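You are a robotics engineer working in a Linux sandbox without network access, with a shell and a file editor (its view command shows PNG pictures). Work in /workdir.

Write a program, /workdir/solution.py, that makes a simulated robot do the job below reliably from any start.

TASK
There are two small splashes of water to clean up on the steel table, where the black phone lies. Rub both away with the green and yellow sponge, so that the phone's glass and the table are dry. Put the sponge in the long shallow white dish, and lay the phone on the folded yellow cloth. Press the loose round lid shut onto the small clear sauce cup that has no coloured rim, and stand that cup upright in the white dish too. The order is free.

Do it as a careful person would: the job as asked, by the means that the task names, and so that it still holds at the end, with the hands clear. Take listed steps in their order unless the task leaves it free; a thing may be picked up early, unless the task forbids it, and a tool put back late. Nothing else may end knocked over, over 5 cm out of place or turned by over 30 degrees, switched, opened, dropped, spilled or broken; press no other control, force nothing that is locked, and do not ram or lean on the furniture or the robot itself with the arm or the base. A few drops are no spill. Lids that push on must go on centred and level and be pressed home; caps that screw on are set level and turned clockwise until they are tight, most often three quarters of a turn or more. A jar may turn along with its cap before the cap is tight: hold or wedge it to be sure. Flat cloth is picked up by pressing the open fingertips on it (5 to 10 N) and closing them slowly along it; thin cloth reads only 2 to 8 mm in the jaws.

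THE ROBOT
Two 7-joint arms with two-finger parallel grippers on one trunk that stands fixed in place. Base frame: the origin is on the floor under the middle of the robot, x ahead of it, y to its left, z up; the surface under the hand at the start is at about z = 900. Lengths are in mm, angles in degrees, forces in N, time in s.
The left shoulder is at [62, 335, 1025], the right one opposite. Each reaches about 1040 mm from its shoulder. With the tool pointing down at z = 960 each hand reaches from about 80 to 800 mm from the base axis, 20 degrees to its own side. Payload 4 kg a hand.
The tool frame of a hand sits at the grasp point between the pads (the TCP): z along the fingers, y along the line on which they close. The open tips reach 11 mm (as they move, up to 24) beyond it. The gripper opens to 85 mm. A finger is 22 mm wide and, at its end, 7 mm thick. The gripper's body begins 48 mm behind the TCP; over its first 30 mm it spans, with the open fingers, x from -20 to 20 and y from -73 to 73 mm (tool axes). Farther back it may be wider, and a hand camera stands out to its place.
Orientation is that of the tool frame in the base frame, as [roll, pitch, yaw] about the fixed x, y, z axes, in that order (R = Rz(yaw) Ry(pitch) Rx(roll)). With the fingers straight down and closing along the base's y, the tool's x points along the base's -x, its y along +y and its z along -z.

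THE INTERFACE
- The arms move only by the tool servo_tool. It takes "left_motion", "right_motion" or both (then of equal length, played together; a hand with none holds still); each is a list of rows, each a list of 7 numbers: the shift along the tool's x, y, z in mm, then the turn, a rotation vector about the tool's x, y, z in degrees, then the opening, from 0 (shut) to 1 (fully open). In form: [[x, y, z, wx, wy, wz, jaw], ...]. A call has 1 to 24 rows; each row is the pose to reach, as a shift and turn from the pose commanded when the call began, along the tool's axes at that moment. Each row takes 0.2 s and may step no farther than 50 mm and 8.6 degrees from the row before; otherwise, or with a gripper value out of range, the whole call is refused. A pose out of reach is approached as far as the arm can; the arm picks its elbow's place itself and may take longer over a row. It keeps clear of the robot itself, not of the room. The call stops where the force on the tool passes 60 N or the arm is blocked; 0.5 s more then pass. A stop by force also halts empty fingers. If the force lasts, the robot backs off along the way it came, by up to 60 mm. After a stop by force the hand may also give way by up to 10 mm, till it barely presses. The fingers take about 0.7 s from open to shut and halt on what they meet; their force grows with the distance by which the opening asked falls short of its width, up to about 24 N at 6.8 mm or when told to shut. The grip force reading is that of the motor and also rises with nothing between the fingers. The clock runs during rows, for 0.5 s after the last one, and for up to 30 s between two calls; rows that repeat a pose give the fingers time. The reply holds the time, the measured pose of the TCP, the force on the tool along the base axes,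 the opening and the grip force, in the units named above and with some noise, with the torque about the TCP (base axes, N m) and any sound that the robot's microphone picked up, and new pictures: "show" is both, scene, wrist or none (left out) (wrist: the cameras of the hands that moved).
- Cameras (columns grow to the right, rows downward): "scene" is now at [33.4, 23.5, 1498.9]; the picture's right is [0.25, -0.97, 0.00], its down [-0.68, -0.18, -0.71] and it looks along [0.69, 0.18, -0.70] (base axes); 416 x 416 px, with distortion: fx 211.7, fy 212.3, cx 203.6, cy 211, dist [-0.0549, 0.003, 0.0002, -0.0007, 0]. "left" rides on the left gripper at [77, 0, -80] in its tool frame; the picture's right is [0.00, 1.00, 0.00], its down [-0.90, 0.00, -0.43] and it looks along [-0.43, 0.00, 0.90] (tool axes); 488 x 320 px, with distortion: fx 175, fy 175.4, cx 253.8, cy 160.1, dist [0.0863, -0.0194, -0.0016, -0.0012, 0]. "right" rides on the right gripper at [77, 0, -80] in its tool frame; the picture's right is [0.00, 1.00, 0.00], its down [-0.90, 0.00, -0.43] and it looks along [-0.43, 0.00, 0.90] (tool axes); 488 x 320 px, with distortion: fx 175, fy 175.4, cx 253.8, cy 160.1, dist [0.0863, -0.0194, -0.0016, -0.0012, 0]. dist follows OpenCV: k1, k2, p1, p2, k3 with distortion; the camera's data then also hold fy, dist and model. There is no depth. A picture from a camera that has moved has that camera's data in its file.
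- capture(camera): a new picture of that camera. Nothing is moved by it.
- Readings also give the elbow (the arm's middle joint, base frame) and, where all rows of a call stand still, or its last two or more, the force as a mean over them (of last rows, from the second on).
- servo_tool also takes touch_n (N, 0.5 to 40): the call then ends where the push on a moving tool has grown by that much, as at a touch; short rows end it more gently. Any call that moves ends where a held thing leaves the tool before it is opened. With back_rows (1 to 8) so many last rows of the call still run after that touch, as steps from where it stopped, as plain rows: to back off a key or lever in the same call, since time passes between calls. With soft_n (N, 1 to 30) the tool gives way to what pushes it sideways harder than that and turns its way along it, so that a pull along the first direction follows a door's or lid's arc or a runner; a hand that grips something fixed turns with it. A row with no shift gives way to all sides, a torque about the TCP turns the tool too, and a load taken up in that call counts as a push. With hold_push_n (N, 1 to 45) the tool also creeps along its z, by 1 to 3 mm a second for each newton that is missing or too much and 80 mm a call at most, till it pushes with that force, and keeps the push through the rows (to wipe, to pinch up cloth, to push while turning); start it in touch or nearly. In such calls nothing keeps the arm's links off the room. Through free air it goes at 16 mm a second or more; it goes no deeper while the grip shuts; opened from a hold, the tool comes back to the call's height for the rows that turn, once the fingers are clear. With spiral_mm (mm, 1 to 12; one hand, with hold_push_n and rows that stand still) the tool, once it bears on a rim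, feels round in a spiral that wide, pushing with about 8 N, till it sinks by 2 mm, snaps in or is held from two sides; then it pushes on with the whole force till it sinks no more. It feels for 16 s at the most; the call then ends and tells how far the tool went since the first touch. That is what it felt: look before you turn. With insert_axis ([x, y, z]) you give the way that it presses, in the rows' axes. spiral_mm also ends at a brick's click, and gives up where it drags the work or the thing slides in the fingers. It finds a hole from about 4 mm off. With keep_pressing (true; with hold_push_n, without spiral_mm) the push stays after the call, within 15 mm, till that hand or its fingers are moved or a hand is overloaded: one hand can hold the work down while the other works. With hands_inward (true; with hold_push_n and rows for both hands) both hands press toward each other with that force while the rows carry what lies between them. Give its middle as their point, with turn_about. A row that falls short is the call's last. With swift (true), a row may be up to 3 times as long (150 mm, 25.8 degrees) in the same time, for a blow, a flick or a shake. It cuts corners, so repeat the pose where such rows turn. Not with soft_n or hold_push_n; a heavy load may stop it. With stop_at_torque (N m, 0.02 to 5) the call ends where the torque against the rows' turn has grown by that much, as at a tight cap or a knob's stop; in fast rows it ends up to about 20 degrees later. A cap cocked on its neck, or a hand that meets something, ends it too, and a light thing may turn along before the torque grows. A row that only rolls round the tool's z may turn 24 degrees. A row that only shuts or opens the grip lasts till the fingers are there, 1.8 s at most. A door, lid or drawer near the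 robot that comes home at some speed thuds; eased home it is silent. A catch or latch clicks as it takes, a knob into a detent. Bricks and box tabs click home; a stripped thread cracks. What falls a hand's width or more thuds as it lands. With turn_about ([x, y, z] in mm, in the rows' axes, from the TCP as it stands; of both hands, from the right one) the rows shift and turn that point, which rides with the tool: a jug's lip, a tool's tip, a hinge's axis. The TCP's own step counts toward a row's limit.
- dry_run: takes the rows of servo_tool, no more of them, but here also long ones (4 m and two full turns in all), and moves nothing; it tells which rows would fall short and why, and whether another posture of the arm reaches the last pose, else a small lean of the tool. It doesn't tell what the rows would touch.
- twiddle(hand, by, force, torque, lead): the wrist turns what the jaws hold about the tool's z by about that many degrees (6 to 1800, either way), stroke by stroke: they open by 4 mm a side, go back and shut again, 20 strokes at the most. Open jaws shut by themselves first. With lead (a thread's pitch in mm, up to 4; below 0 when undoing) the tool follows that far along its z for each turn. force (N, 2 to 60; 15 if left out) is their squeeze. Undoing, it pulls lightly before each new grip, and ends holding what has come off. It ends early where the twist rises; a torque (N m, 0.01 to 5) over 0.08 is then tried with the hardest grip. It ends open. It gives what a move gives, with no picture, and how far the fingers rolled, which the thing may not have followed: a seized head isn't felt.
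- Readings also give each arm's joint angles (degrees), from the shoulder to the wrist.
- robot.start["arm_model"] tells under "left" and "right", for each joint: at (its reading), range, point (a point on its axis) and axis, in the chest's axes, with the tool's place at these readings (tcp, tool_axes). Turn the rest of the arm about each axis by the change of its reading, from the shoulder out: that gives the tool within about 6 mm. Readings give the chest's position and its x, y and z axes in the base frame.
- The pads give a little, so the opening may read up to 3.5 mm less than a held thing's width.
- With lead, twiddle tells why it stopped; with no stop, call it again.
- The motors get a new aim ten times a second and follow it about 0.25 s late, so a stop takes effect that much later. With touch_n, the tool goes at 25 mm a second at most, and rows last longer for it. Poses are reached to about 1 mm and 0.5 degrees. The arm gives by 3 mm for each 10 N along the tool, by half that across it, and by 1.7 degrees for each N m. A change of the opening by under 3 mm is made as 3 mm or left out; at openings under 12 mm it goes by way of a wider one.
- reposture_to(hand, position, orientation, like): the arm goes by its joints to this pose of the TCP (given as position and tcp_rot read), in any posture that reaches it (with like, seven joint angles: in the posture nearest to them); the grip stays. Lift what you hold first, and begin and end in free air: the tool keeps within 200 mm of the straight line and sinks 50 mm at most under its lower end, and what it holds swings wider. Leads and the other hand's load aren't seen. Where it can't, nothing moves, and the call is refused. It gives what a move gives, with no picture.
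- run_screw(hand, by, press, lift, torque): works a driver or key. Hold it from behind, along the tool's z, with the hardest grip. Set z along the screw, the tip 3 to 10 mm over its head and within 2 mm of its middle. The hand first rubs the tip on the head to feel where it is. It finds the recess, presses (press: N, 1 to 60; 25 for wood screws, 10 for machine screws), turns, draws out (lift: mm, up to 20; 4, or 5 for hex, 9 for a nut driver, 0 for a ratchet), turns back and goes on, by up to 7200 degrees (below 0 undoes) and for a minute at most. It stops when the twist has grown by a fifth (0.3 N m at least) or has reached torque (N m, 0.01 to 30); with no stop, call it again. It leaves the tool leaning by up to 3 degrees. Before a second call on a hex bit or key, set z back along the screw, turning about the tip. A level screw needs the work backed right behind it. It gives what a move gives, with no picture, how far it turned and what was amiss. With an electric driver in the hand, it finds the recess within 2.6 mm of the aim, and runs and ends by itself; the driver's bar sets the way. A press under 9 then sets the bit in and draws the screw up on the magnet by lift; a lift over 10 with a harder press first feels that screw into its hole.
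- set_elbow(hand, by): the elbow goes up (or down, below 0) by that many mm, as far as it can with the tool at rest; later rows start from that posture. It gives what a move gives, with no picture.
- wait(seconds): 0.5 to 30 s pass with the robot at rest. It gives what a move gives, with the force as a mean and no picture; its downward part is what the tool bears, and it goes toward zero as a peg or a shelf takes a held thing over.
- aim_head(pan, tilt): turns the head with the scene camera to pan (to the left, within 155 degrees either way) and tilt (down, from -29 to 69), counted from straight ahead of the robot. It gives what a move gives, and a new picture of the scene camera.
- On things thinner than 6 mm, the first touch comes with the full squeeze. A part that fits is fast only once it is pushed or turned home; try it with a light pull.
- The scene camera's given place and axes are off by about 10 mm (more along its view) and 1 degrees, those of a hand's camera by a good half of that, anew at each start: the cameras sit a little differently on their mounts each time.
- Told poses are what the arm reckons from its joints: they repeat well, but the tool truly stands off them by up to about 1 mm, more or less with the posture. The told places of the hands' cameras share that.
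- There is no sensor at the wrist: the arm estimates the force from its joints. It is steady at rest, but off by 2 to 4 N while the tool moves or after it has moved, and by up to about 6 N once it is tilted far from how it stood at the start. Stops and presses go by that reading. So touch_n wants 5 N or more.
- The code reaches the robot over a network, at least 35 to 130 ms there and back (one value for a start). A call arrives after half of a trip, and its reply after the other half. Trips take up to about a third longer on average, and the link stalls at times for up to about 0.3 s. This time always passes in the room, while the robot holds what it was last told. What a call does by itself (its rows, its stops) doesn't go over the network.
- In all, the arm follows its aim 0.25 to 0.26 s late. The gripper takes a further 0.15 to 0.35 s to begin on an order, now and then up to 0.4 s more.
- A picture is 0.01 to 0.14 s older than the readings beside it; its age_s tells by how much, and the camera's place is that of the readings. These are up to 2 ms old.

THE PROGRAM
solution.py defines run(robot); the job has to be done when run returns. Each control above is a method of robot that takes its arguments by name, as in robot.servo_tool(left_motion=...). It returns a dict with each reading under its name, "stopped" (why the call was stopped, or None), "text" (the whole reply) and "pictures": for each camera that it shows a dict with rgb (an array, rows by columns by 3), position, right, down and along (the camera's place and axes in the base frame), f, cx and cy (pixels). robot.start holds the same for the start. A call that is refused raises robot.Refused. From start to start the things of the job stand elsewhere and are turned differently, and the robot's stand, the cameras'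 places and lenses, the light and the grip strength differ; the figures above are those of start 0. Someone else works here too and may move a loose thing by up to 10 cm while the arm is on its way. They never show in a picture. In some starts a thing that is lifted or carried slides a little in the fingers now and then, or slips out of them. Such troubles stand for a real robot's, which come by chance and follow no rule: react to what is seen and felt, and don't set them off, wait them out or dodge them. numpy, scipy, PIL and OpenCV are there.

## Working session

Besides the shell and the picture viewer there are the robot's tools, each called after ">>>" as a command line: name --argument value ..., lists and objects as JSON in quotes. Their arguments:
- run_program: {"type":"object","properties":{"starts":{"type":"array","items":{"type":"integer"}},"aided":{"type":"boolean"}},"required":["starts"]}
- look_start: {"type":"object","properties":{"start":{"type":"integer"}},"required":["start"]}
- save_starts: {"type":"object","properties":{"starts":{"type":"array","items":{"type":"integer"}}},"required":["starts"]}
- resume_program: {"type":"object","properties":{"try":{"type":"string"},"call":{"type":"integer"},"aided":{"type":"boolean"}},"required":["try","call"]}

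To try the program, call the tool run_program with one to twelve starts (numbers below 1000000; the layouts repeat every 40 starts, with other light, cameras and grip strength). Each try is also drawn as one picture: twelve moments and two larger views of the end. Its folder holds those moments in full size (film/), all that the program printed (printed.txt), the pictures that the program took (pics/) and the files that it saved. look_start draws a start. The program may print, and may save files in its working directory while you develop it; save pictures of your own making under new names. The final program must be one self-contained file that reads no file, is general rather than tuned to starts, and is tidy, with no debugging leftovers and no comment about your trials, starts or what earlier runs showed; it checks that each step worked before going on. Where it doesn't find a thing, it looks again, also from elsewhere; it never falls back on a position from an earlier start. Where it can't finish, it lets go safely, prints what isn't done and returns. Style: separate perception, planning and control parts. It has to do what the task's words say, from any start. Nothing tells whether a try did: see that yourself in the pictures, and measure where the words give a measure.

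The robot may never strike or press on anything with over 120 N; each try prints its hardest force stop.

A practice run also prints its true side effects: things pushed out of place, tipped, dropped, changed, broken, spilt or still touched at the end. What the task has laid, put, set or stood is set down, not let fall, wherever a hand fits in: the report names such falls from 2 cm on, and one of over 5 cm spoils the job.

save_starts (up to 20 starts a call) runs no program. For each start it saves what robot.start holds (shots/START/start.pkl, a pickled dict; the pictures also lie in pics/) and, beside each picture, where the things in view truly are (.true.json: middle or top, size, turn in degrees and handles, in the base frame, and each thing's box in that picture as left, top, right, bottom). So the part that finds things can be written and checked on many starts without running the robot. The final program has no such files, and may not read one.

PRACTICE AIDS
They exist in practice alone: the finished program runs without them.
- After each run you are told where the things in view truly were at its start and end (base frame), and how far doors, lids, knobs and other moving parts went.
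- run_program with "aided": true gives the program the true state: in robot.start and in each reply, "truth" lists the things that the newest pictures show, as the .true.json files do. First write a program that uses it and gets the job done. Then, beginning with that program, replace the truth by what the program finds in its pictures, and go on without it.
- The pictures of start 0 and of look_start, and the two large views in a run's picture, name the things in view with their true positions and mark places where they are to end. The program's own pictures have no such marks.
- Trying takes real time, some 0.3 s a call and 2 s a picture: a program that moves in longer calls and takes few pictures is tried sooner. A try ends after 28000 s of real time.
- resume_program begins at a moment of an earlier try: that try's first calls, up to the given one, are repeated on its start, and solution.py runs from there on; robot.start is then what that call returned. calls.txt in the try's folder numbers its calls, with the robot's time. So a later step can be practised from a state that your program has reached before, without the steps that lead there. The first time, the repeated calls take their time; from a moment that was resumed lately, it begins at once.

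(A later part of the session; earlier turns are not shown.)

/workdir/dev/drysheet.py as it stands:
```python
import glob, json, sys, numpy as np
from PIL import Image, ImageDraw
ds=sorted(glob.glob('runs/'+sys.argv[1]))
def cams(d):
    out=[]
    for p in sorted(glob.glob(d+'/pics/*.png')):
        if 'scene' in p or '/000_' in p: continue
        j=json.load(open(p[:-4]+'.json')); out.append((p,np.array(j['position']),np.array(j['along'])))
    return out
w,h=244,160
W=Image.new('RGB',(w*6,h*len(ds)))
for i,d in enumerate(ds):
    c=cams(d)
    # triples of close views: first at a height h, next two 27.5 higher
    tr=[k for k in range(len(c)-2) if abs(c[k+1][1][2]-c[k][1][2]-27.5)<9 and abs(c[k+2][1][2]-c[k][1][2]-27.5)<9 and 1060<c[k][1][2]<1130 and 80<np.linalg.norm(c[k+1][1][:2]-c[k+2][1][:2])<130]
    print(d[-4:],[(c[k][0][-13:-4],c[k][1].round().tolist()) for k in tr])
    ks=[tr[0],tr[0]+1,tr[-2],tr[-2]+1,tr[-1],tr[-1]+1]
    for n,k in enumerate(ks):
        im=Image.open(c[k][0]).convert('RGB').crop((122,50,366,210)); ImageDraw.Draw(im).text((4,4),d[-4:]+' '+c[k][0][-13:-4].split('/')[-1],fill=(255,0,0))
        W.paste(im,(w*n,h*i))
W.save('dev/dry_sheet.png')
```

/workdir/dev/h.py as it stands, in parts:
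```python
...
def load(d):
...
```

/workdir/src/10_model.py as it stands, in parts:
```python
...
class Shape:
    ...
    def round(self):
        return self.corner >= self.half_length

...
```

```bash
cd /workdir && for d in runs/040_*; do echo "== $d: $(cat $d/printed.txt | tr '\n' '|')"; done; python3 dev/drysheet.py '040_*'; python3 - <<'E'
import glob, json, numpy as np
for s in ('2080','2087'):
    print(s)
    for p in sorted(glob.glob(f'runs/040_start{s}/pics/*.json')):
        j=json.load(open(p)); print(p.split('/')[-1][:-5], np.round(j['position']).astype(int).tolist(), end='; ')
    print()
E
```

```text
== runs/040_start2080: Trouble: the left arm did not arrive (stopped in row 4 (left hand): the held thing left the tool; the commanded pose is now the measured one).|
== runs/040_start2081: 
== runs/040_start2082: 
== runs/040_start2083: 
== runs/040_start2084: 
== runs/040_start2085: 
== runs/040_start2087: Trouble: the right arm did not arrive (stopped in row 5 (right hand): the held thing left the tool; the commanded pose is now the measured one).|
== runs/040_start2088: 
== runs/040_start2089: 
== runs/040_start2101: 
== runs/040_start2102: 
== runs/040_start2103: 
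2080 [('045_right', [546.0, -160.0, 1078.0]), ('194_right', [549.0, -158.0, 1080.0]), ('200_right', [766.0, -193.0, 1109.0]), ('264_right', [547.0, -157.0, 1076.0])]
2081 [('052_right', [447.0, -162.0, 1078.0]), ('199_right', [450.0, -157.0, 1079.0]), ('205_right', [686.0, -198.0, 1107.0])]
2082 [('042_right', [548.0, -159.0, 1078.0]), ('193_right', [549.0, -159.0, 1078.0]), ('199_right', [786.0, -197.0, 1107.0])]
2083 [('042_right', [500.0, -204.0, 1078.0]), ('185_right', [498.0, -206.0, 1078.0]), ('194_right', [736.0, -245.0, 1109.0])]
2084 [('044_right', [545.0, -208.0, 1078.0]), ('184_right', [550.0, -209.0, 1077.0]), ('191_right', [785.0, -249.0, 1108.0])]
2085 [('050_right', [499.0, -156.0, 1077.0]), ('198_right', [498.0, -155.0, 1078.0]), ('204_right', [736.0, -198.0, 1107.0])]
2087 [('042_right', [495.0, -160.0, 1078.0]), ('190_right', [499.0, -160.0, 1079.0]), ('196_right', [736.0, -197.0, 1108.0]), ('252_right', [501.0, -159.0, 1079.0]), ('258_right', [722.0, -115.0, 1108.0])]
2088 [('044_right', [497.0, -204.0, 1079.0]), ('195_right', [500.0, -207.0, 1079.0]), ('204_right', [736.0, -246.0, 1110.0])]
2089 [('044_right', [498.0, -159.0, 1078.0]), ('189_right', [498.0, -156.0, 1078.0]), ('196_right', [720.0, -207.0, 1110.0])]
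2101 [('049_right', [498.0, -110.0, 1077.0]), ('202_right', [499.0, -108.0, 1078.0]), ('208_right', [739.0, -150.0, 1107.0])]
2102 [('044_right', [501.0, -156.0, 1079.0]), ('195_right', [503.0, -155.0, 1077.0]), ('209_right', [737.0, -198.0, 1110.0])]
2103 [('048_right', [500.0, -114.0, 1077.0]), ('195_right', [501.0, -107.0, 1078.0]), ('201_right', [736.0, -150.0, 1110.0])]
2080
000_left [322, 229, 1240]; 000_right [337, -199, 1196]; 000_scene [35, 17, 1499]; 008_left [431, 379, 1229]; 011_left [601, 332, 1229]; 013_left [692, 120, 1227]; 016_left [540, 60, 1229]; 021_left [402, 169, 1229]; 026_right [450, -170, 1229]; 028_right [640, -192, 1228]; 032_right [700, -30, 1231]; 034_right [560, 20, 1230]; 037_right [420, 0, 1231]; 040_right [816, -29, 1076]; 042_right [660, -41, 1070]; 045_right [546, -160, 1078]; 047_right [527, -109, 1106]; 049_right [564, -213, 1105]; 052_right [804, -27, 1084]; 054_right [820, -24, 1065]; 058_right [845, -17, 1028]; 061_right [844, -17, 1063]; 065_right [688, -156, 1078]; 067_right [686, -25, 1076]; 089_left [679, -34, 1102]; 091_left [688, -39, 1081]; 095_left [704, -50, 1041]; 098_left [705, -51, 1076]; 101_left [554, 379, 1074]; 103_left [554, 378, 1076]; 110_left [526, 364, 1108]; 115_right [486, 93, 1103]; 117_right [496, 88, 1082]; 122_right [512, 79, 1072]; 126_right [655, -97, 1076]; 129_right [802, -184, 1075]; 139_right [803, -184, 1074]; 141_right [673, -184, 1076]; 143_right [802, -184, 1075]; 152_right [803, -182, 1075]; 162_right [582, -147, 1074]; 171_right [584, -147, 1074]; 180_right [584, -148, 1074]; 183_right [541, 238, 1080]; 185_right [593, 268, 1081]; 192_right [565, 254, 1111]; 194_right [549, -158, 1080]; 196_right [528, -106, 1106]; 198_right [568, -209, 1104]; 200_right [766, -193, 1109]; 202_right [754, -138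, 1136]; 204_right [778, -245, 1135]; 207_right [808, -180, 1112]; 216_right [651, -229, 1109]; 222_left [655, -205, 1085]; 224_left [662, -218, 1065]; 227_left [670, -243, 1029]; 234_left [397, 368, 1229]; 236_left [570, 317, 1228]; 238_left [658, 108, 1229]; 240_left [508, 48, 1229]; 242_left [367, 157, 1229]; 247_right [418, -182, 1228]; 249_right [607, -201, 1230]; 251_right [666, -42, 1230]; 253_right [527, 8, 1230]; 255_right [388, -12, 1230]; 260_left [508, 360, 1079]; 264_right [547, -157, 1076]; 266_right [530, -107, 1106]; 268_right [566, -208, 1105]; 270_right [651, -232, 1109]; 273_right [641, -178, 1136]; 275_right [660, -287, 1180]; 280_left [659, -203, 1083]; 286_right [690, -244, 1085]; 288_right [700, -263, 1065]; 291_right [707, -288, 1030]; 294_right [707, -287, 1064]; 297_right [788, -9, 1064]; 299_right [785, 148, 1065]; 306_right [751, 126, 1110]; 307_right [751, 126, 1110]; 308_right [751, 126, 1110]; 309_right [751, 126, 1110]; 313_left [534, 310, 1149]; 314_left [534, 310, 1149]; 315_left [534, 310, 1149]; 
2087
000_left [354, 158, 1195]; 000_right [273, -138, 1256]; 000_scene [38, 22, 1506]; 010_left [429, 379, 1229]; 013_left [600, 328, 1228]; 015_left [689, 118, 1229]; 017_left [539, 60, 1229]; 020_left [400, 168, 1230]; 025_right [450, -168, 1230]; 027_right [641, -190, 1231]; 029_right [698, -29, 1231]; 032_right [560, 20, 1231]; 034_right [420, 0, 1232]; 037_right [768, -28, 1076]; 039_right [613, -47, 1070]; 042_right [495, -160, 1078]; 044_right [476, -109, 1106]; 047_right [515, -212, 1106]; 049_right [772, -24, 1087]; 051_right [782, -19, 1064]; 055_right [802, -8, 1027]; 059_right [802, -8, 1062]; 062_right [604, -104, 1075]; 065_right [650, -26, 1075]; 085_left [630, -44, 1104]; 087_left [642, -51, 1081]; 090_left [659, -61, 1041]; 094_left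 [659, -62, 1076]; 096_left [536, 272, 1076]; 099_left [552, 286, 1076]; 106_left [519, 295, 1108]; 111_right [455, -34, 1103]; 113_right [465, -36, 1081]; 118_right [485, -39, 1073]; 122_right [661, -123, 1075]; 124_right [774, -190, 1076]; 134_right [772, -189, 1075]; 136_right [707, -77, 1076]; 138_right [774, -189, 1075]; 148_right [775, -190, 1075]; 157_right [537, -148, 1075]; 166_right [537, -150, 1075]; 176_right [537, -149, 1074]; 179_right [480, 229, 1103]; 181_right [475, 216, 1104]; 188_right [464, 190, 1110]; 190_right [499, -160, 1079]; 192_right [481, -108, 1105]; 194_right [521, -212, 1106]; 196_right [736, -197, 1108]; 198_right [728, -145, 1134]; 201_right [748, -251, 1137]; 203_right [727, -205, 1087]; 205_right [740, -200, 1066]; 208_right [762, -188, 1030]; 211_right [764, -188, 1064]; 219_left [397, 366, 1228]; 221_left [567, 318, 1229]; 224_left [657, 107, 1228]; 226_left [506, 47, 1229]; 229_left [368, 158, 1229]; 233_right [417, -182, 1231]; 235_right [607, -203, 1230]; 238_right [666, -41, 1231]; 240_right [526, 8, 1231]; 243_right [388, -11, 1231]; 247_left [498, 298, 1078]; 252_right [501, -159, 1079]; 254_right [481, -110, 1106]; 256_right [520, -210, 1106]; 258_right [722, -115, 1108]; 260_right [706, -64, 1135]; 262_right [739, -166, 1137]; 264_right [714, -123, 1086]; 266_right [727, -118, 1066]; 269_right [750, -103, 1031]; 273_right [750, -102, 1064]; 275_right [740, -7, 1064]; 277_right [743, 163, 1065]; 283_right [707, 143, 1107]; 284_right [707, 143, 1108]; 285_right [707, 143, 1108]; 286_right [707, 143, 1107]; 291_left [472, 246, 1148]; 292_left [472, 247, 1148]; 293_left [472, 247, 1148]; 
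```

View /workdir/runs/040_start2080/film.png

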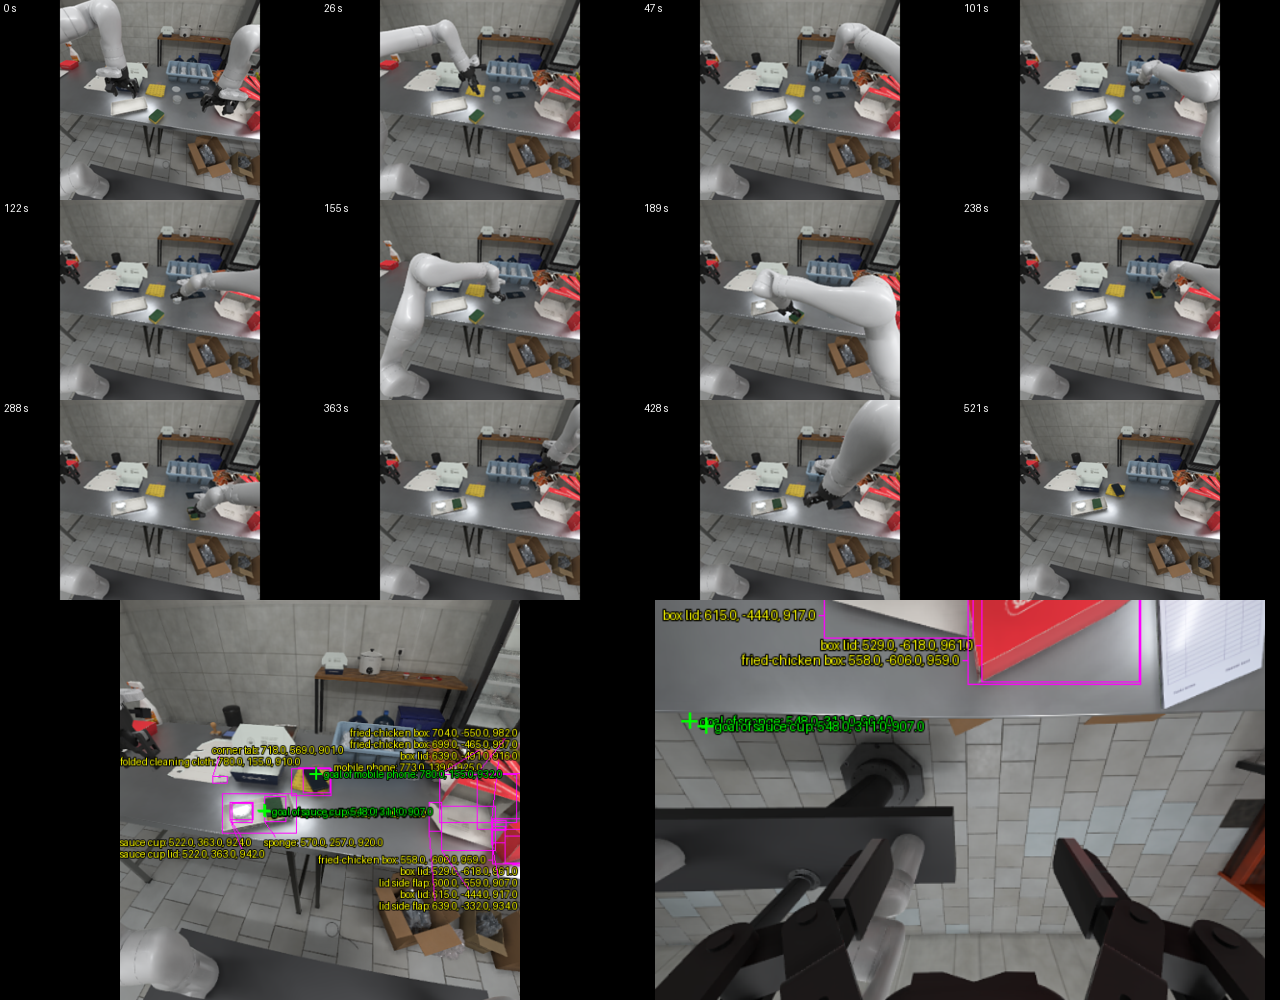

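```bash
cd /workdir && python3 - <<'E'
from PIL import Image, ImageDraw
names=['207_right','216_right','224_left','227_left','270_right','280_left','286_right','291_right','294_right']
W=Image.new('RGB',(488*3,320*3))
for i,n in enumerate(names):
    im=Image.open(f'runs/040_start2080/pics/{n}.png').convert('RGB'); ImageDraw.Draw(im).text((4,4),n,fill=(255,0,0))
    W.paste(im,(488*(i%3),320*(i//3)))
W.save('dev/v2080.png')
E
```

```text
(no output)
```

View /workdir/dev/v2080.png

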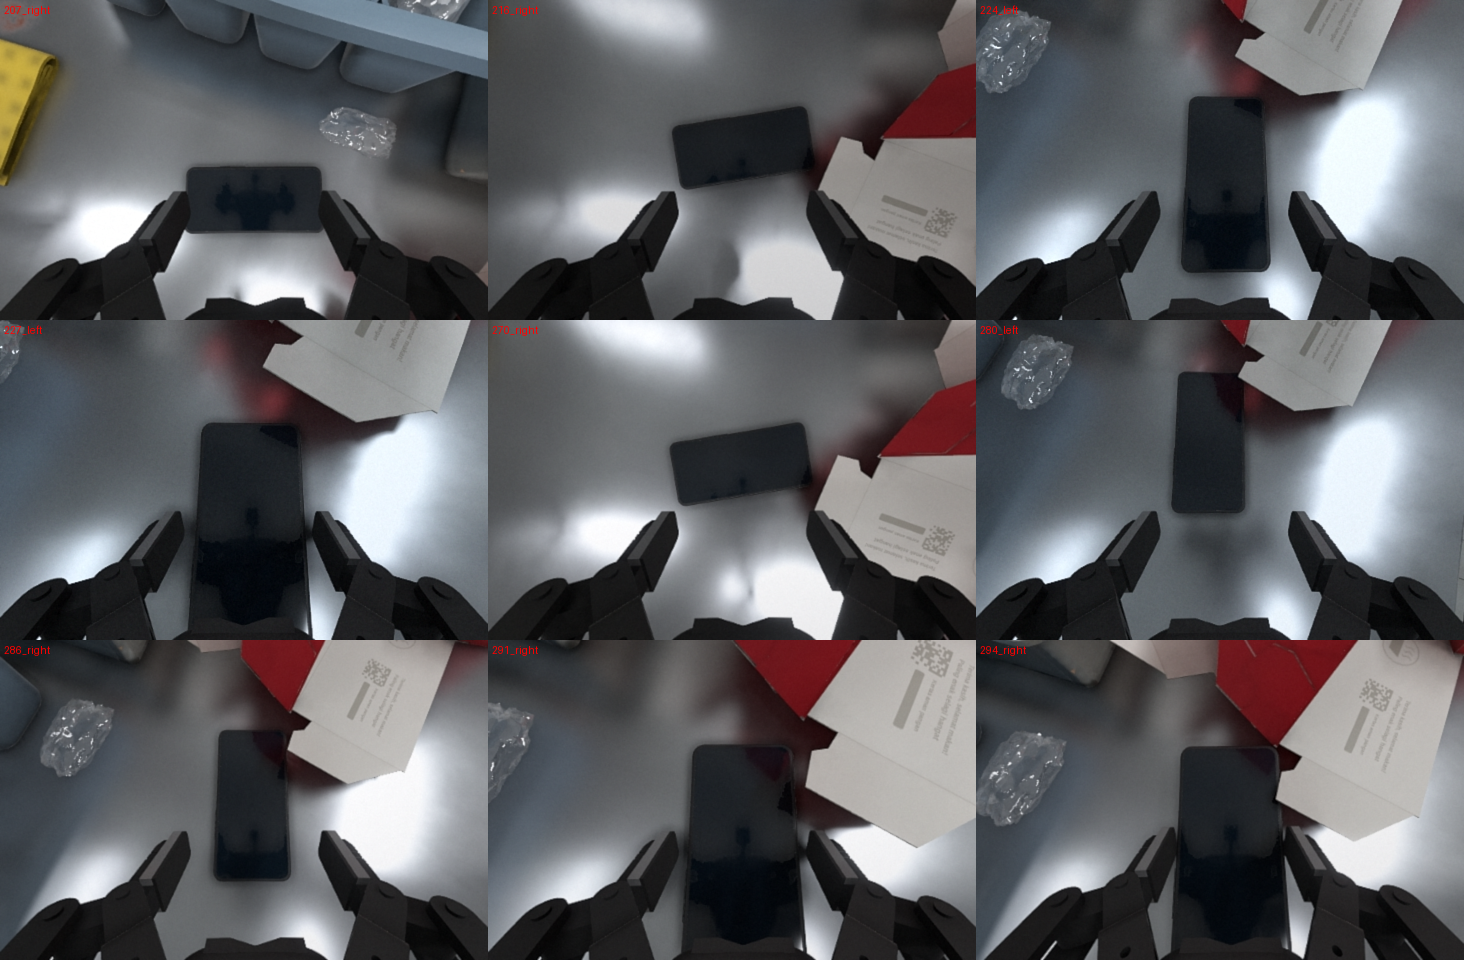

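View /workdir/dev/dry_sheet.png

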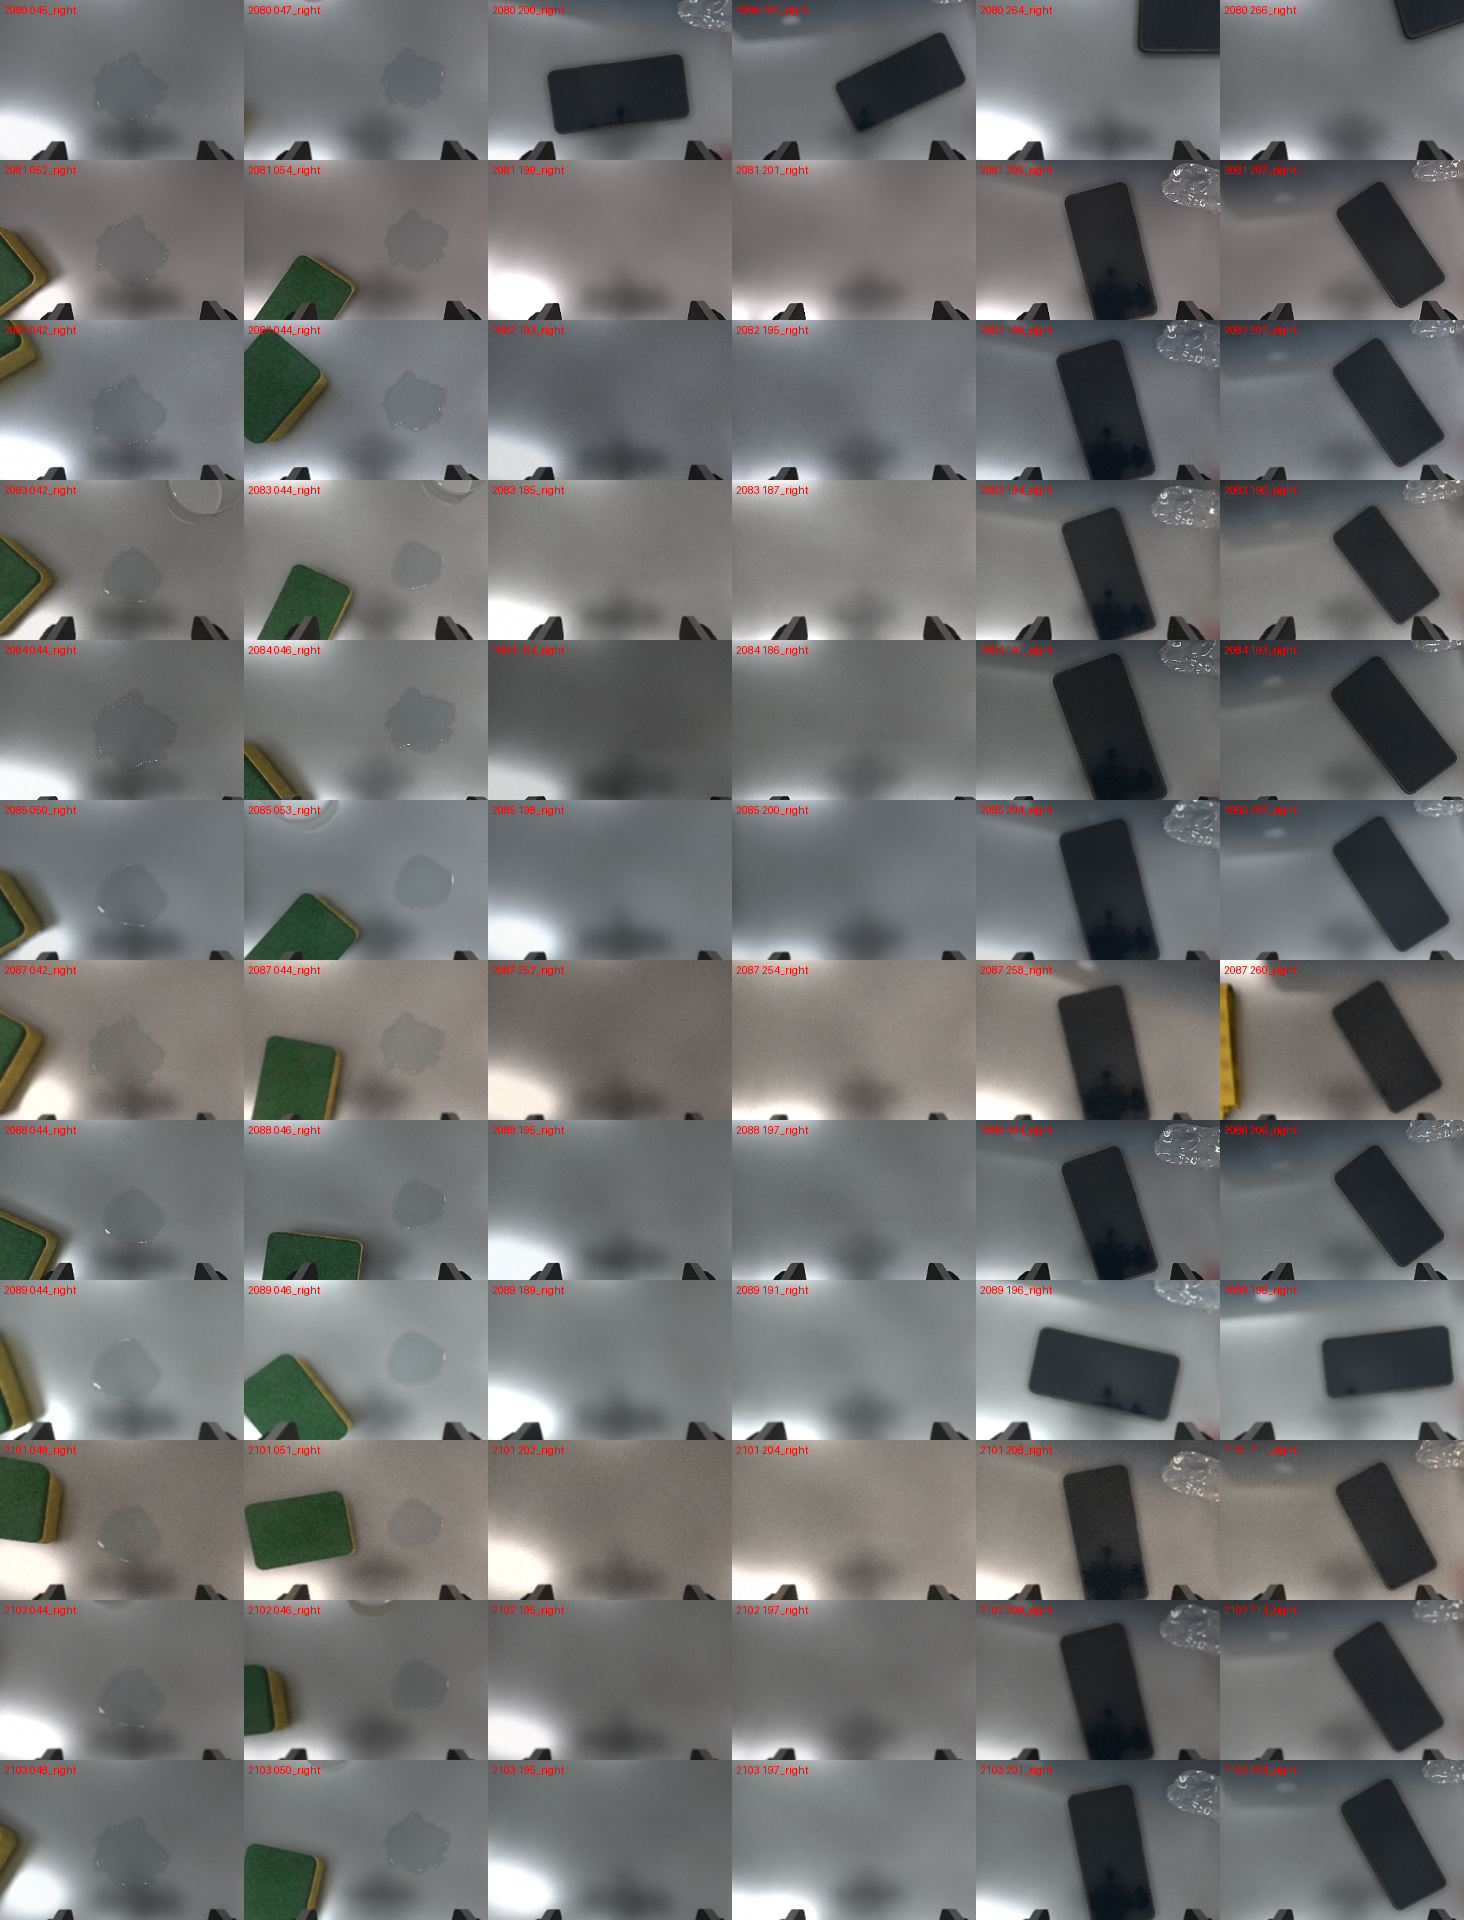

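>>> run_program --starts '[2104,2105,2106,2107,2108]' --aided false

```text
start 2104: the program ran to its end; ended at 377 s after 203 calls; force stops 0; side effects: none; picture: runs/041_start2104/film.png
truly, at the start (base frame, mm): sponge middle [411.0, -57.0, 916.0]; ladle rest top [471.0, 273.0, 904.0], turned 12.0 degrees; sauce cup middle [588.0, -54.0, 920.0], turned 53.0 degrees; ladle rest middle [471.0, 273.0, 912.0], turned 12.0 degrees; mobile phone middle [700.0, -244.0, 904.0], turned -64.0 degrees; folded cleaning cloth middle [680.0, 105.0, 910.0], turned -90.0 degrees; rice meal box middle [685.0, 345.0, 929.0], turned -88.0 degrees; lid side flap middle [774.0, 225.0, 1016.0], turned to -0.0 degrees (shut 101.0, open 0.0); lid side flap middle [540.0, -382.0, 933.0], turned to 15.7 degrees (shut 104.0, open 0.0); box lid middle [771.0, 348.0, 1025.0], turned to -8.0 degrees (shut 97.0, open 0.0); corner tab middle [620.0, 506.0, 901.0], turned to 0.0 degrees (shut 89.0, open 0.0); corner tab middle [618.0, 519.0, 901.0], turned to 0.0 degrees (shut 88.0, open 0.0)
truly, at the end (base frame, mm): sponge middle [479.0, 217.0, 920.0]; ladle rest top [471.0, 273.0, 904.0], turned 12.0 degrees; sauce cup middle [460.0, 329.0, 924.0], turned 80.0 degrees; ladle rest middle [471.0, 273.0, 912.0], turned 12.0 degrees; mobile phone middle [687.0, 99.0, 925.0], turned -62.0 degrees; folded cleaning cloth middle [680.0, 105.0, 910.0], turned -90.0 degrees; box lid middle [429.0, -668.0, 961.0], turned to 98.4 degrees (shut 98.0, open 0.0); fried-chicken box middle [458.0, -656.0, 959.0], turned -67.0 degrees; fried-chicken box middle [599.0, -515.0, 987.0], turned 80.0 degrees; box lid middle [515.0, -494.0, 916.0], turned to 7.8 degrees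 (shut 98.0, open 0.0); fried-chicken box middle [604.0, -600.0, 982.0], turned 54.0 degrees; box lid middle [538.0, -542.0, 916.0], turned to 9.8 degrees (shut 98.0, open 0.0); lid side flap middle [500.0, -609.0, 908.0], turned to 1.3 degrees (shut 104.0, open 0.0); sauce cup lid middle [460.0, 329.0, 942.0], turned -47.0 degrees; lid side flap middle [475.0, -639.0, 903.0], turned to 3.6 degrees (shut 104.0, open 0.0); lid side flap middle [540.0, -382.0, 933.0], turned to 15.7 degrees (shut 104.0, open 0.0)
truly, parts that move: lid side flap turns from 101 (shut) to 0 (open) degrees: -0 at the start, -0 to -0 on the way, -0 at the end; lid side flap turns from 104 (shut) to 0 (open) degrees: 15.7 at the start, 15.7 to 15.7 on the way, 15.7 at the end; box lid turns from 97 (shut) to 0 (open) degrees: -8 at the start, -8 to -8 on the way, -8 at the end; corner tab turns from 89 (shut) to 0 (open) degrees: 0 at the start, 0 to 0 on the way, 0 at the end; corner tab turns from 88 (shut) to 0 (open) degrees: 0 at the start, 0 to 0 on the way, 0 at the end; front wall panel turns from 83 (shut) to 0 (open) degrees: 0 at the start, 0 to 0 on the way, 0 at the end; front wall panel turns from 82 (shut) to 0 (open) degrees: 0 at the start, 0 to 0 on the way, 0 at the end; lid side flap turns from 101 (shut) to 0 (open) degrees: -0 at the start, -0 to -0 on the way, -0 at the end

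start 2105: the program ran to its end; ended at 372 s after 204 calls; force stops 0; side effects: none; picture: runs/041_start2105/film.png
truly, at the start (base frame, mm): sponge middle [459.0, 149.0, 916.0]; ladle rest top [505.0, 387.0, 904.0], turned -67.0 degrees; sauce cup middle [651.0, -39.0, 920.0], turned 50.0 degrees; ladle rest middle [505.0, 387.0, 912.0], turned -67.0 degrees; mobile phone middle [750.0, -194.0, 904.0], turned -64.0 degrees; folded cleaning cloth middle [730.0, 155.0, 910.0], turned -90.0 degrees; lid side flap middle [590.0, -332.0, 933.0], turned to 15.7 degrees (shut 104.0, open 0.0)
truly, at the end (base frame, mm): sponge middle [453.0, 365.0, 920.0]; ladle rest top [505.0, 387.0, 904.0], turned -67.0 degrees; sauce cup middle [571.0, 413.0, 924.0], turned 147.0 degrees; ladle rest middle [505.0, 387.0, 912.0], turned -67.0 degrees; mobile phone middle [728.0, 154.0, 925.0], turned -60.0 degrees; folded cleaning cloth middle [730.0, 155.0, 910.0], turned -90.0 degrees; box lid middle [479.0, -618.0, 961.0], turned to 98.4 degrees (shut 98.0, open 0.0); fried-chicken box middle [508.0, -606.0, 959.0], turned -67.0 degrees; sauce cup lid middle [571.0, 413.0, 942.0], turned 8.0 degrees; lid side flap middle [525.0, -589.0, 903.0], turned to 3.6 degrees (shut 104.0, open 0.0); lid side flap middle [550.0, -559.0, 908.0], turned to 1.3 degrees (shut 104.0, open 0.0); box lid middle [565.0, -444.0, 916.0], turned to 7.8 degrees (shut 98.0, open 0.0); fried-chicken box middle [649.0, -465.0, 987.0], turned 80.0 degrees; fried-chicken box middle [654.0, -550.0, 982.0], turned 54.0 degrees; box lid middle [588.0, -492.0, 916.0], turned to 9.8 degrees (shut 98.0, open 0.0); lid side flap middle [590.0, -332.0, 933.0], turned to 15.7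 degrees (shut 104.0, open 0.0)
truly, parts that move: lid side flap turns from 104 (shut) to 0 (open) degrees: 15.7 at the start, 1.3 to 15.7 on the way, 1.3 at the end; corner tab turns from 89 (shut) to 0 (open) degrees: 0 at the start, 0 to 0 on the way, 0 at the end; corner tab turns from 88 (shut) to 0 (open) degrees: 0 at the start, 0 to 0 on the way, 0 at the end; front wall panel turns from 83 (shut) to 0 (open) degrees: 0 at the start, 0 to 0 on the way, 0 at the end; front wall panel turns from 82 (shut) to 0 (open) degrees: 0 at the start, 0 to 0 on the way, 0 at the end; box lid turns from 98 (shut) to 0 (open) degrees: 98.4 at the start, 98.4 to 98.4 on the way, 98.4 at the end; box lid turns from 98 (shut) to 0 (open) degrees: 7.8 at the start, 7.8 to 7.8 on the way, 7.8 at the end; box lid turns from 98 (shut) to 0 (open) degrees: 9.8 at the start, 9.8 to 9.8 on the way, 9.8 at the end

start 2106: the program ran to its end; ended at 370 s after 207 calls; force stops 0; side effects: none; picture: runs/041_start2106/film.png
truly, at the start (base frame, mm): sponge middle [434.0, 73.0, 916.0]; ladle rest top [437.0, 332.0, 904.0], turned -1.0 degrees; sauce cup middle [575.0, 55.0, 920.0], turned -89.0 degrees; ladle rest middle [437.0, 332.0, 912.0], turned -1.0 degrees; mobile phone middle [750.0, -144.0, 904.0], turned -64.0 degrees; folded cleaning cloth middle [730.0, 205.0, 910.0], turned -90.0 degrees; lid side flap middle [590.0, -282.0, 933.0], turned to 15.7 degrees (shut 104.0, open 0.0); box lid middle [565.0, -394.0, 916.0], turned to 7.8 degrees (shut 98.0, open 0.0); fried-chicken box middle [649.0, -415.0, 987.0], turned 80.0 degrees; box lid middle [588.0, -442.0, 916.0], turned to 9.8 degrees (shut 98.0, open 0.0); lid side flap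 middle [550.0, -509.0, 908.0], turned to 1.3 degrees (shut 104.0, open 0.0)
truly, at the end (base frame, mm): sponge middle [435.0, 288.0, 920.0]; ladle rest top [437.0, 332.0, 904.0], turned -1.0 degrees; sauce cup middle [438.0, 391.0, 924.0], turned -55.0 degrees; ladle rest middle [437.0, 332.0, 912.0], turned -1.0 degrees; mobile phone middle [735.0, 204.0, 925.0], turned -49.0 degrees; folded cleaning cloth middle [730.0, 205.0, 910.0], turned -90.0 degrees; box lid middle [479.0, -568.0, 961.0], turned to 98.4 degrees (shut 98.0, open 0.0); fried-chicken box middle [508.0, -556.0, 959.0], turned -67.0 degrees; sauce cup lid middle [438.0, 391.0, 942.0], turned -45.0 degrees; lid side flap middle [550.0, -509.0, 908.0], turned to 1.3 degrees (shut 104.0, open 0.0); fried-chicken box middle [654.0, -500.0, 982.0], turned 54.0 degrees; fried-chicken box middle [649.0, -415.0, 987.0], turned 80.0 degrees; box lid middle [588.0, -442.0, 916.0], turned to 9.8 degrees (shut 98.0, open 0.0); box lid middle [565.0, -394.0, 916.0], turned to 7.8 degrees (shut 98.0, open 0.0); fried-chicken box middle [715.0, -621.0, 995.0], turned 7.0 degrees; lid side flap middle [590.0, -282.0, 933.0], turned to 15.7 degrees (shut 104.0, open 0.0)
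truly, parts that move: lid side flap turns from 104 (shut) to 0 (open) degrees: 15.7 at the start, 15.7 to 15.7 on the way, 15.7 at the end; box lid turns from 98 (shut) to 0 (open) degrees: 7.8 at the start, 7.8 to 7.8 on the way, 7.8 at the end; box lid turns from 98 (shut) to 0 (open) degrees: 9.8 at the start, 9.8 to 9.8 on the way, 9.8 at the end; lid side flap turns from 104 (shut) to 0 (open) degrees: 1.3 at the start, 1.3 to 1.3 on the way, 1.3 at the end; corner tab turns from 89 (shut) to 0 (open) degrees: 0 at the start, 0 to 0 on the way, 0 at the end; corner tab turns from 88 (shut) to 0 (open) degrees: 0 at the start, 0 to 0 on the way, 0 at the end; lid side flap turns from 104 (shut) to 0 (open) degrees: 15.7 at the start, 1.3 to 15.7 on the way, 1.3 at the end; box lid turns from 98 (shut) to 0 (open) degrees: 98.4 at the start, 98.4 to 98.4 on the way, 98.4 at the end

start 2107: the program ran to its end; ended at 393 s after 217 calls; force stops 0; side effects: none; picture: runs/041_start2107/film.png
truly, at the start (base frame, mm): sponge middle [600.0, 46.0, 916.0]; ladle rest top [501.0, 358.0, 904.0], turned -172.0 degrees; sauce cup middle [724.0, -43.0, 920.0], turned 17.0 degrees; ladle rest middle [501.0, 358.0, 912.0], turned -172.0 degrees; mobile phone middle [801.0, -206.0, 904.0], turned -179.0 degrees; folded cleaning cloth middle [788.0, 146.0, 910.0], turned -176.0 degrees; lid side flap middle [640.0, -332.0, 933.0], turned to 15.7 degrees (shut 104.0, open 0.0)
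truly, at the end (base frame, mm): sponge middle [505.0, 300.0, 920.0]; ladle rest top [501.0, 358.0, 904.0], turned -172.0 degrees; sauce cup middle [493.0, 414.0, 924.0], turned 73.0 degrees; ladle rest middle [501.0, 358.0, 912.0], turned -172.0 degrees; mobile phone middle [783.0, 144.0, 925.0], turned -100.0 degrees; folded cleaning cloth middle [788.0, 146.0, 910.0], turned -176.0 degrees; box lid middle [529.0, -618.0, 961.0], turned to 98.4 degrees (shut 98.0, open 0.0); sauce cup lid middle [493.0, 414.0, 942.0], turned -36.0 degrees; fried-chicken box middle [558.0, -606.0, 959.0], turned -67.0 degrees; lid side flap middle [600.0, -559.0, 908.0], turned to 1.3 degrees (shut 104.0, open 0.0); box lid middle [615.0, -444.0, 916.0], turned to 7.8 degrees (shut 98.0, open 0.0); box lid middle [638.0, -492.0, 916.0], turned to 9.8 degrees (shut 98.0, open 0.0); fried-chicken box middle [699.0, -465.0, 987.0], turned 80.0 degrees; fried-chicken box middle [704.0, -550.0, 982.0], turned 54.0 degrees; lid side flap middle [640.0, -332.0, 933.0], turned to 15.7 degrees (shut 104.0, open 0.0); corner tab middle [718.0, 569.0, 901.0], turned to 0.0 degrees (shut 88.0, open 0.0)
truly, parts that move: lid side flap turns from 104 (shut) to 0 (open) degrees: 15.7 at the start, 1.3 to 15.7 on the way, 1.3 at the end; corner tab turns from 88 (shut) to 0 (open) degrees: 0 at the start, 0 to 0 on the way, 0 at the end; corner tab turns from 89 (shut) to 0 (open) degrees: 0 at the start, 0 to 0 on the way, 0 at the end; box lid turns from 98 (shut) to 0 (open) degrees: 98.4 at the start, 98.4 to 98.4 on the way, 98.4 at the end; box lid turns from 98 (shut) to 0 (open) degrees: 7.8 at the start, 7.8 to 7.8 on the way, 7.8 at the end; lid side flap turns from 104 (shut) to 0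 (open) degrees: 1.3 at the start, 1.3 to 1.3 on the way, 1.3 at the end; box lid turns from 98 (shut) to 0 (open) degrees: 9.8 at the start, 9.8 to 9.8 on the way, 9.8 at the end; lid side flap turns from 104 (shut) to 0 (open) degrees: 15.7 at the start, 15.7 to 15.7 on the way, 15.7 at the end

start 2108: the program ran to its end; ended at 362 s after 204 calls; force stops 0; side effects: none; picture: runs/041_start2108/film.png
truly, at the start (base frame, mm): sponge middle [549.0, -82.0, 916.0]; ladle rest top [608.0, 197.0, 904.0], turned 178.0 degrees; sauce cup middle [650.0, -94.0, 920.0], turned -112.0 degrees; ladle rest middle [608.0, 197.0, 912.0], turned 178.0 degrees; mobile phone middle [800.0, -244.0, 904.0], turned -64.0 degrees; folded cleaning cloth middle [798.0, 112.0, 910.0], turned 7.0 degrees; lid side flap middle [640.0, -382.0, 933.0], turned to 15.7 degrees (shut 104.0, open 0.0); box lid middle [615.0, -494.0, 916.0], turned to 7.8 degrees (shut 98.0, open 0.0)
truly, at the end (base frame, mm): sponge middle [603.0, 139.0, 920.0]; ladle rest top [608.0, 197.0, 904.0], turned 178.0 degrees; sauce cup middle [612.0, 256.0, 924.0], turned -84.0 degrees; ladle rest middle [608.0, 197.0, 912.0], turned 178.0 degrees; mobile phone middle [795.0, 110.0, 925.0], turned -52.0 degrees; folded cleaning cloth middle [798.0, 112.0, 910.0], turned 7.0 degrees; box lid middle [529.0, -668.0, 961.0], turned to 98.4 degrees (shut 98.0, open 0.0); fried-chicken box middle [558.0, -656.0, 959.0], turned -67.0 degrees; box lid middle [615.0, -494.0, 916.0], turned to 7.8 degrees (shut 98.0, open 0.0); lid side flap middle [600.0, -609.0, 908.0], turned to 1.3 degrees (shut 104.0, open 0.0); box lid middle [638.0, -542.0, 916.0], turned to 9.8 degrees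 (shut 98.0, open 0.0); fried-chicken box middle [699.0, -515.0, 987.0], turned 80.0 degrees; lid side flap middle [640.0, -382.0, 933.0], turned to 15.7 degrees (shut 104.0, open 0.0); fried-chicken box middle [704.0, -600.0, 982.0], turned 54.0 degrees; sauce cup lid middle [612.0, 256.0, 942.0], turned -61.0 degrees; corner tab middle [718.0, 519.0, 901.0], turned to 0.0 degrees (shut 88.0, open 0.0)
truly, parts that move: lid side flap turns from 104 (shut) to 0 (open) degrees: 15.7 at the start, 15.7 to 15.7 on the way, 15.7 at the end; box lid turns from 98 (shut) to 0 (open) degrees: 7.8 at the start, 1.5 to 7.8 on the way, 1.5 at the end; corner tab turns from 88 (shut) to 0 (open) degrees: 0 at the start, 0 to 0 on the way, 0 at the end; box lid turns from 98 (shut) to 0 (open) degrees: 98.4 at the start, 98.4 to 98.4 on the way, 98.4 at the end; box lid turns from 98 (shut) to 0 (open) degrees: 7.8 at the start, 7.8 to 7.8 on the way, 7.8 at the end; lid side flap turns from 104 (shut) to 0 (open) degrees: 15.7 at the start, 15.7 to 15.7 on the way, 15.7 at the end; box lid turns from 98 (shut) to 0 (open) degrees: 9.8 at the start, 9.8 to 9.8 on the way, 9.8 at the end; lid side flap turns from 104 (shut) to 0 (open) degrees: 1.3 at the start, 1.3 to 1.3 on the way, 1.3 at the end
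```

```bash
cd /workdir && for d in runs/041_*; do echo "== $d: $(cat $d/printed.txt | tr '\n' '|')"; done; python3 dev/drysheet.py '041_*' >/dev/null; python3 - <<'E'
from PIL import Image, ImageDraw
import glob
A=Image.open('dev/dry_sheet.png')
W=Image.new('RGB',(A.width,A.height+320)); W.paste(A,(0,0))
for i,d in enumerate(['runs/040_start2083','runs/040_start2080','runs/040_start2087']):
    im=Image.open(sorted(glob.glob(d+'/pics/*.png'))[-1]).convert('RGB'); ImageDraw.Draw(im).text((4,4),d[-4:],fill=(255,0,0))
    W.paste(im,(488*i,A.height))
W.save('dev/last_sheet.png')
E
cmp solution.py dev/final_v2.py && cmp solution.py runs/041_start2108/solution.py && echo same; grep -nE "truth|open\(|pickle|debug|TODO|start [0-9]" solution.py
```

```text
== runs/041_start2104: 
== runs/041_start2105: 
== runs/041_start2106: 
== runs/041_start2107: 
== runs/041_start2108: 
same
```

View /workdir/dev/last_sheet.png

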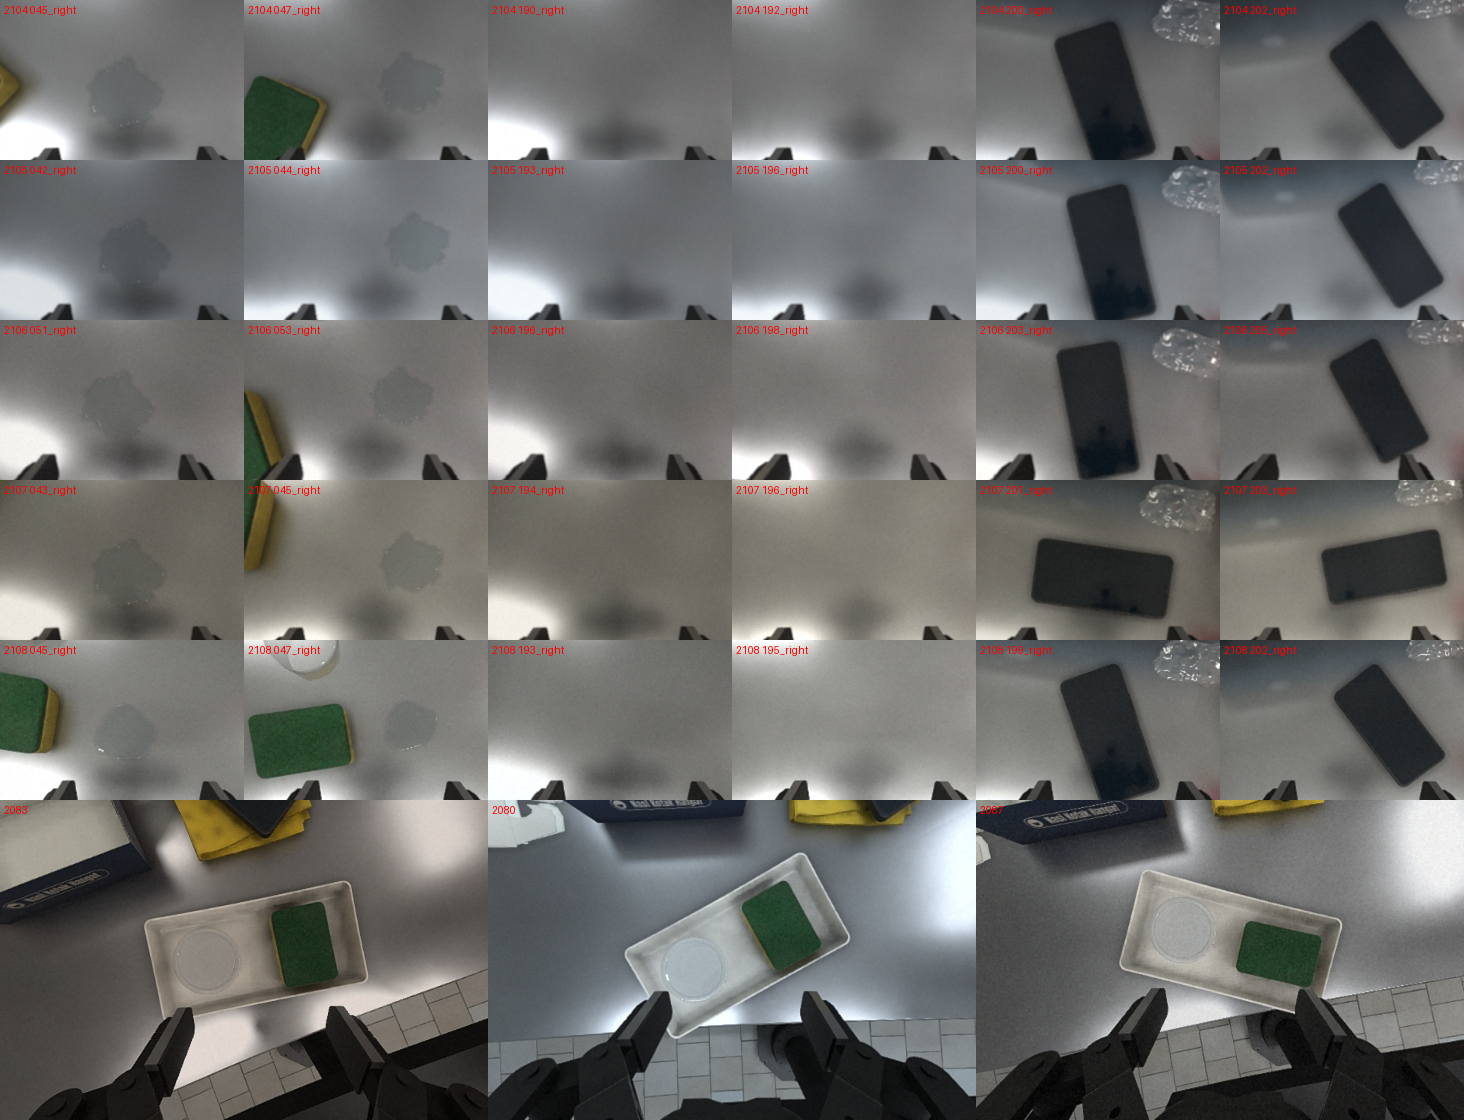

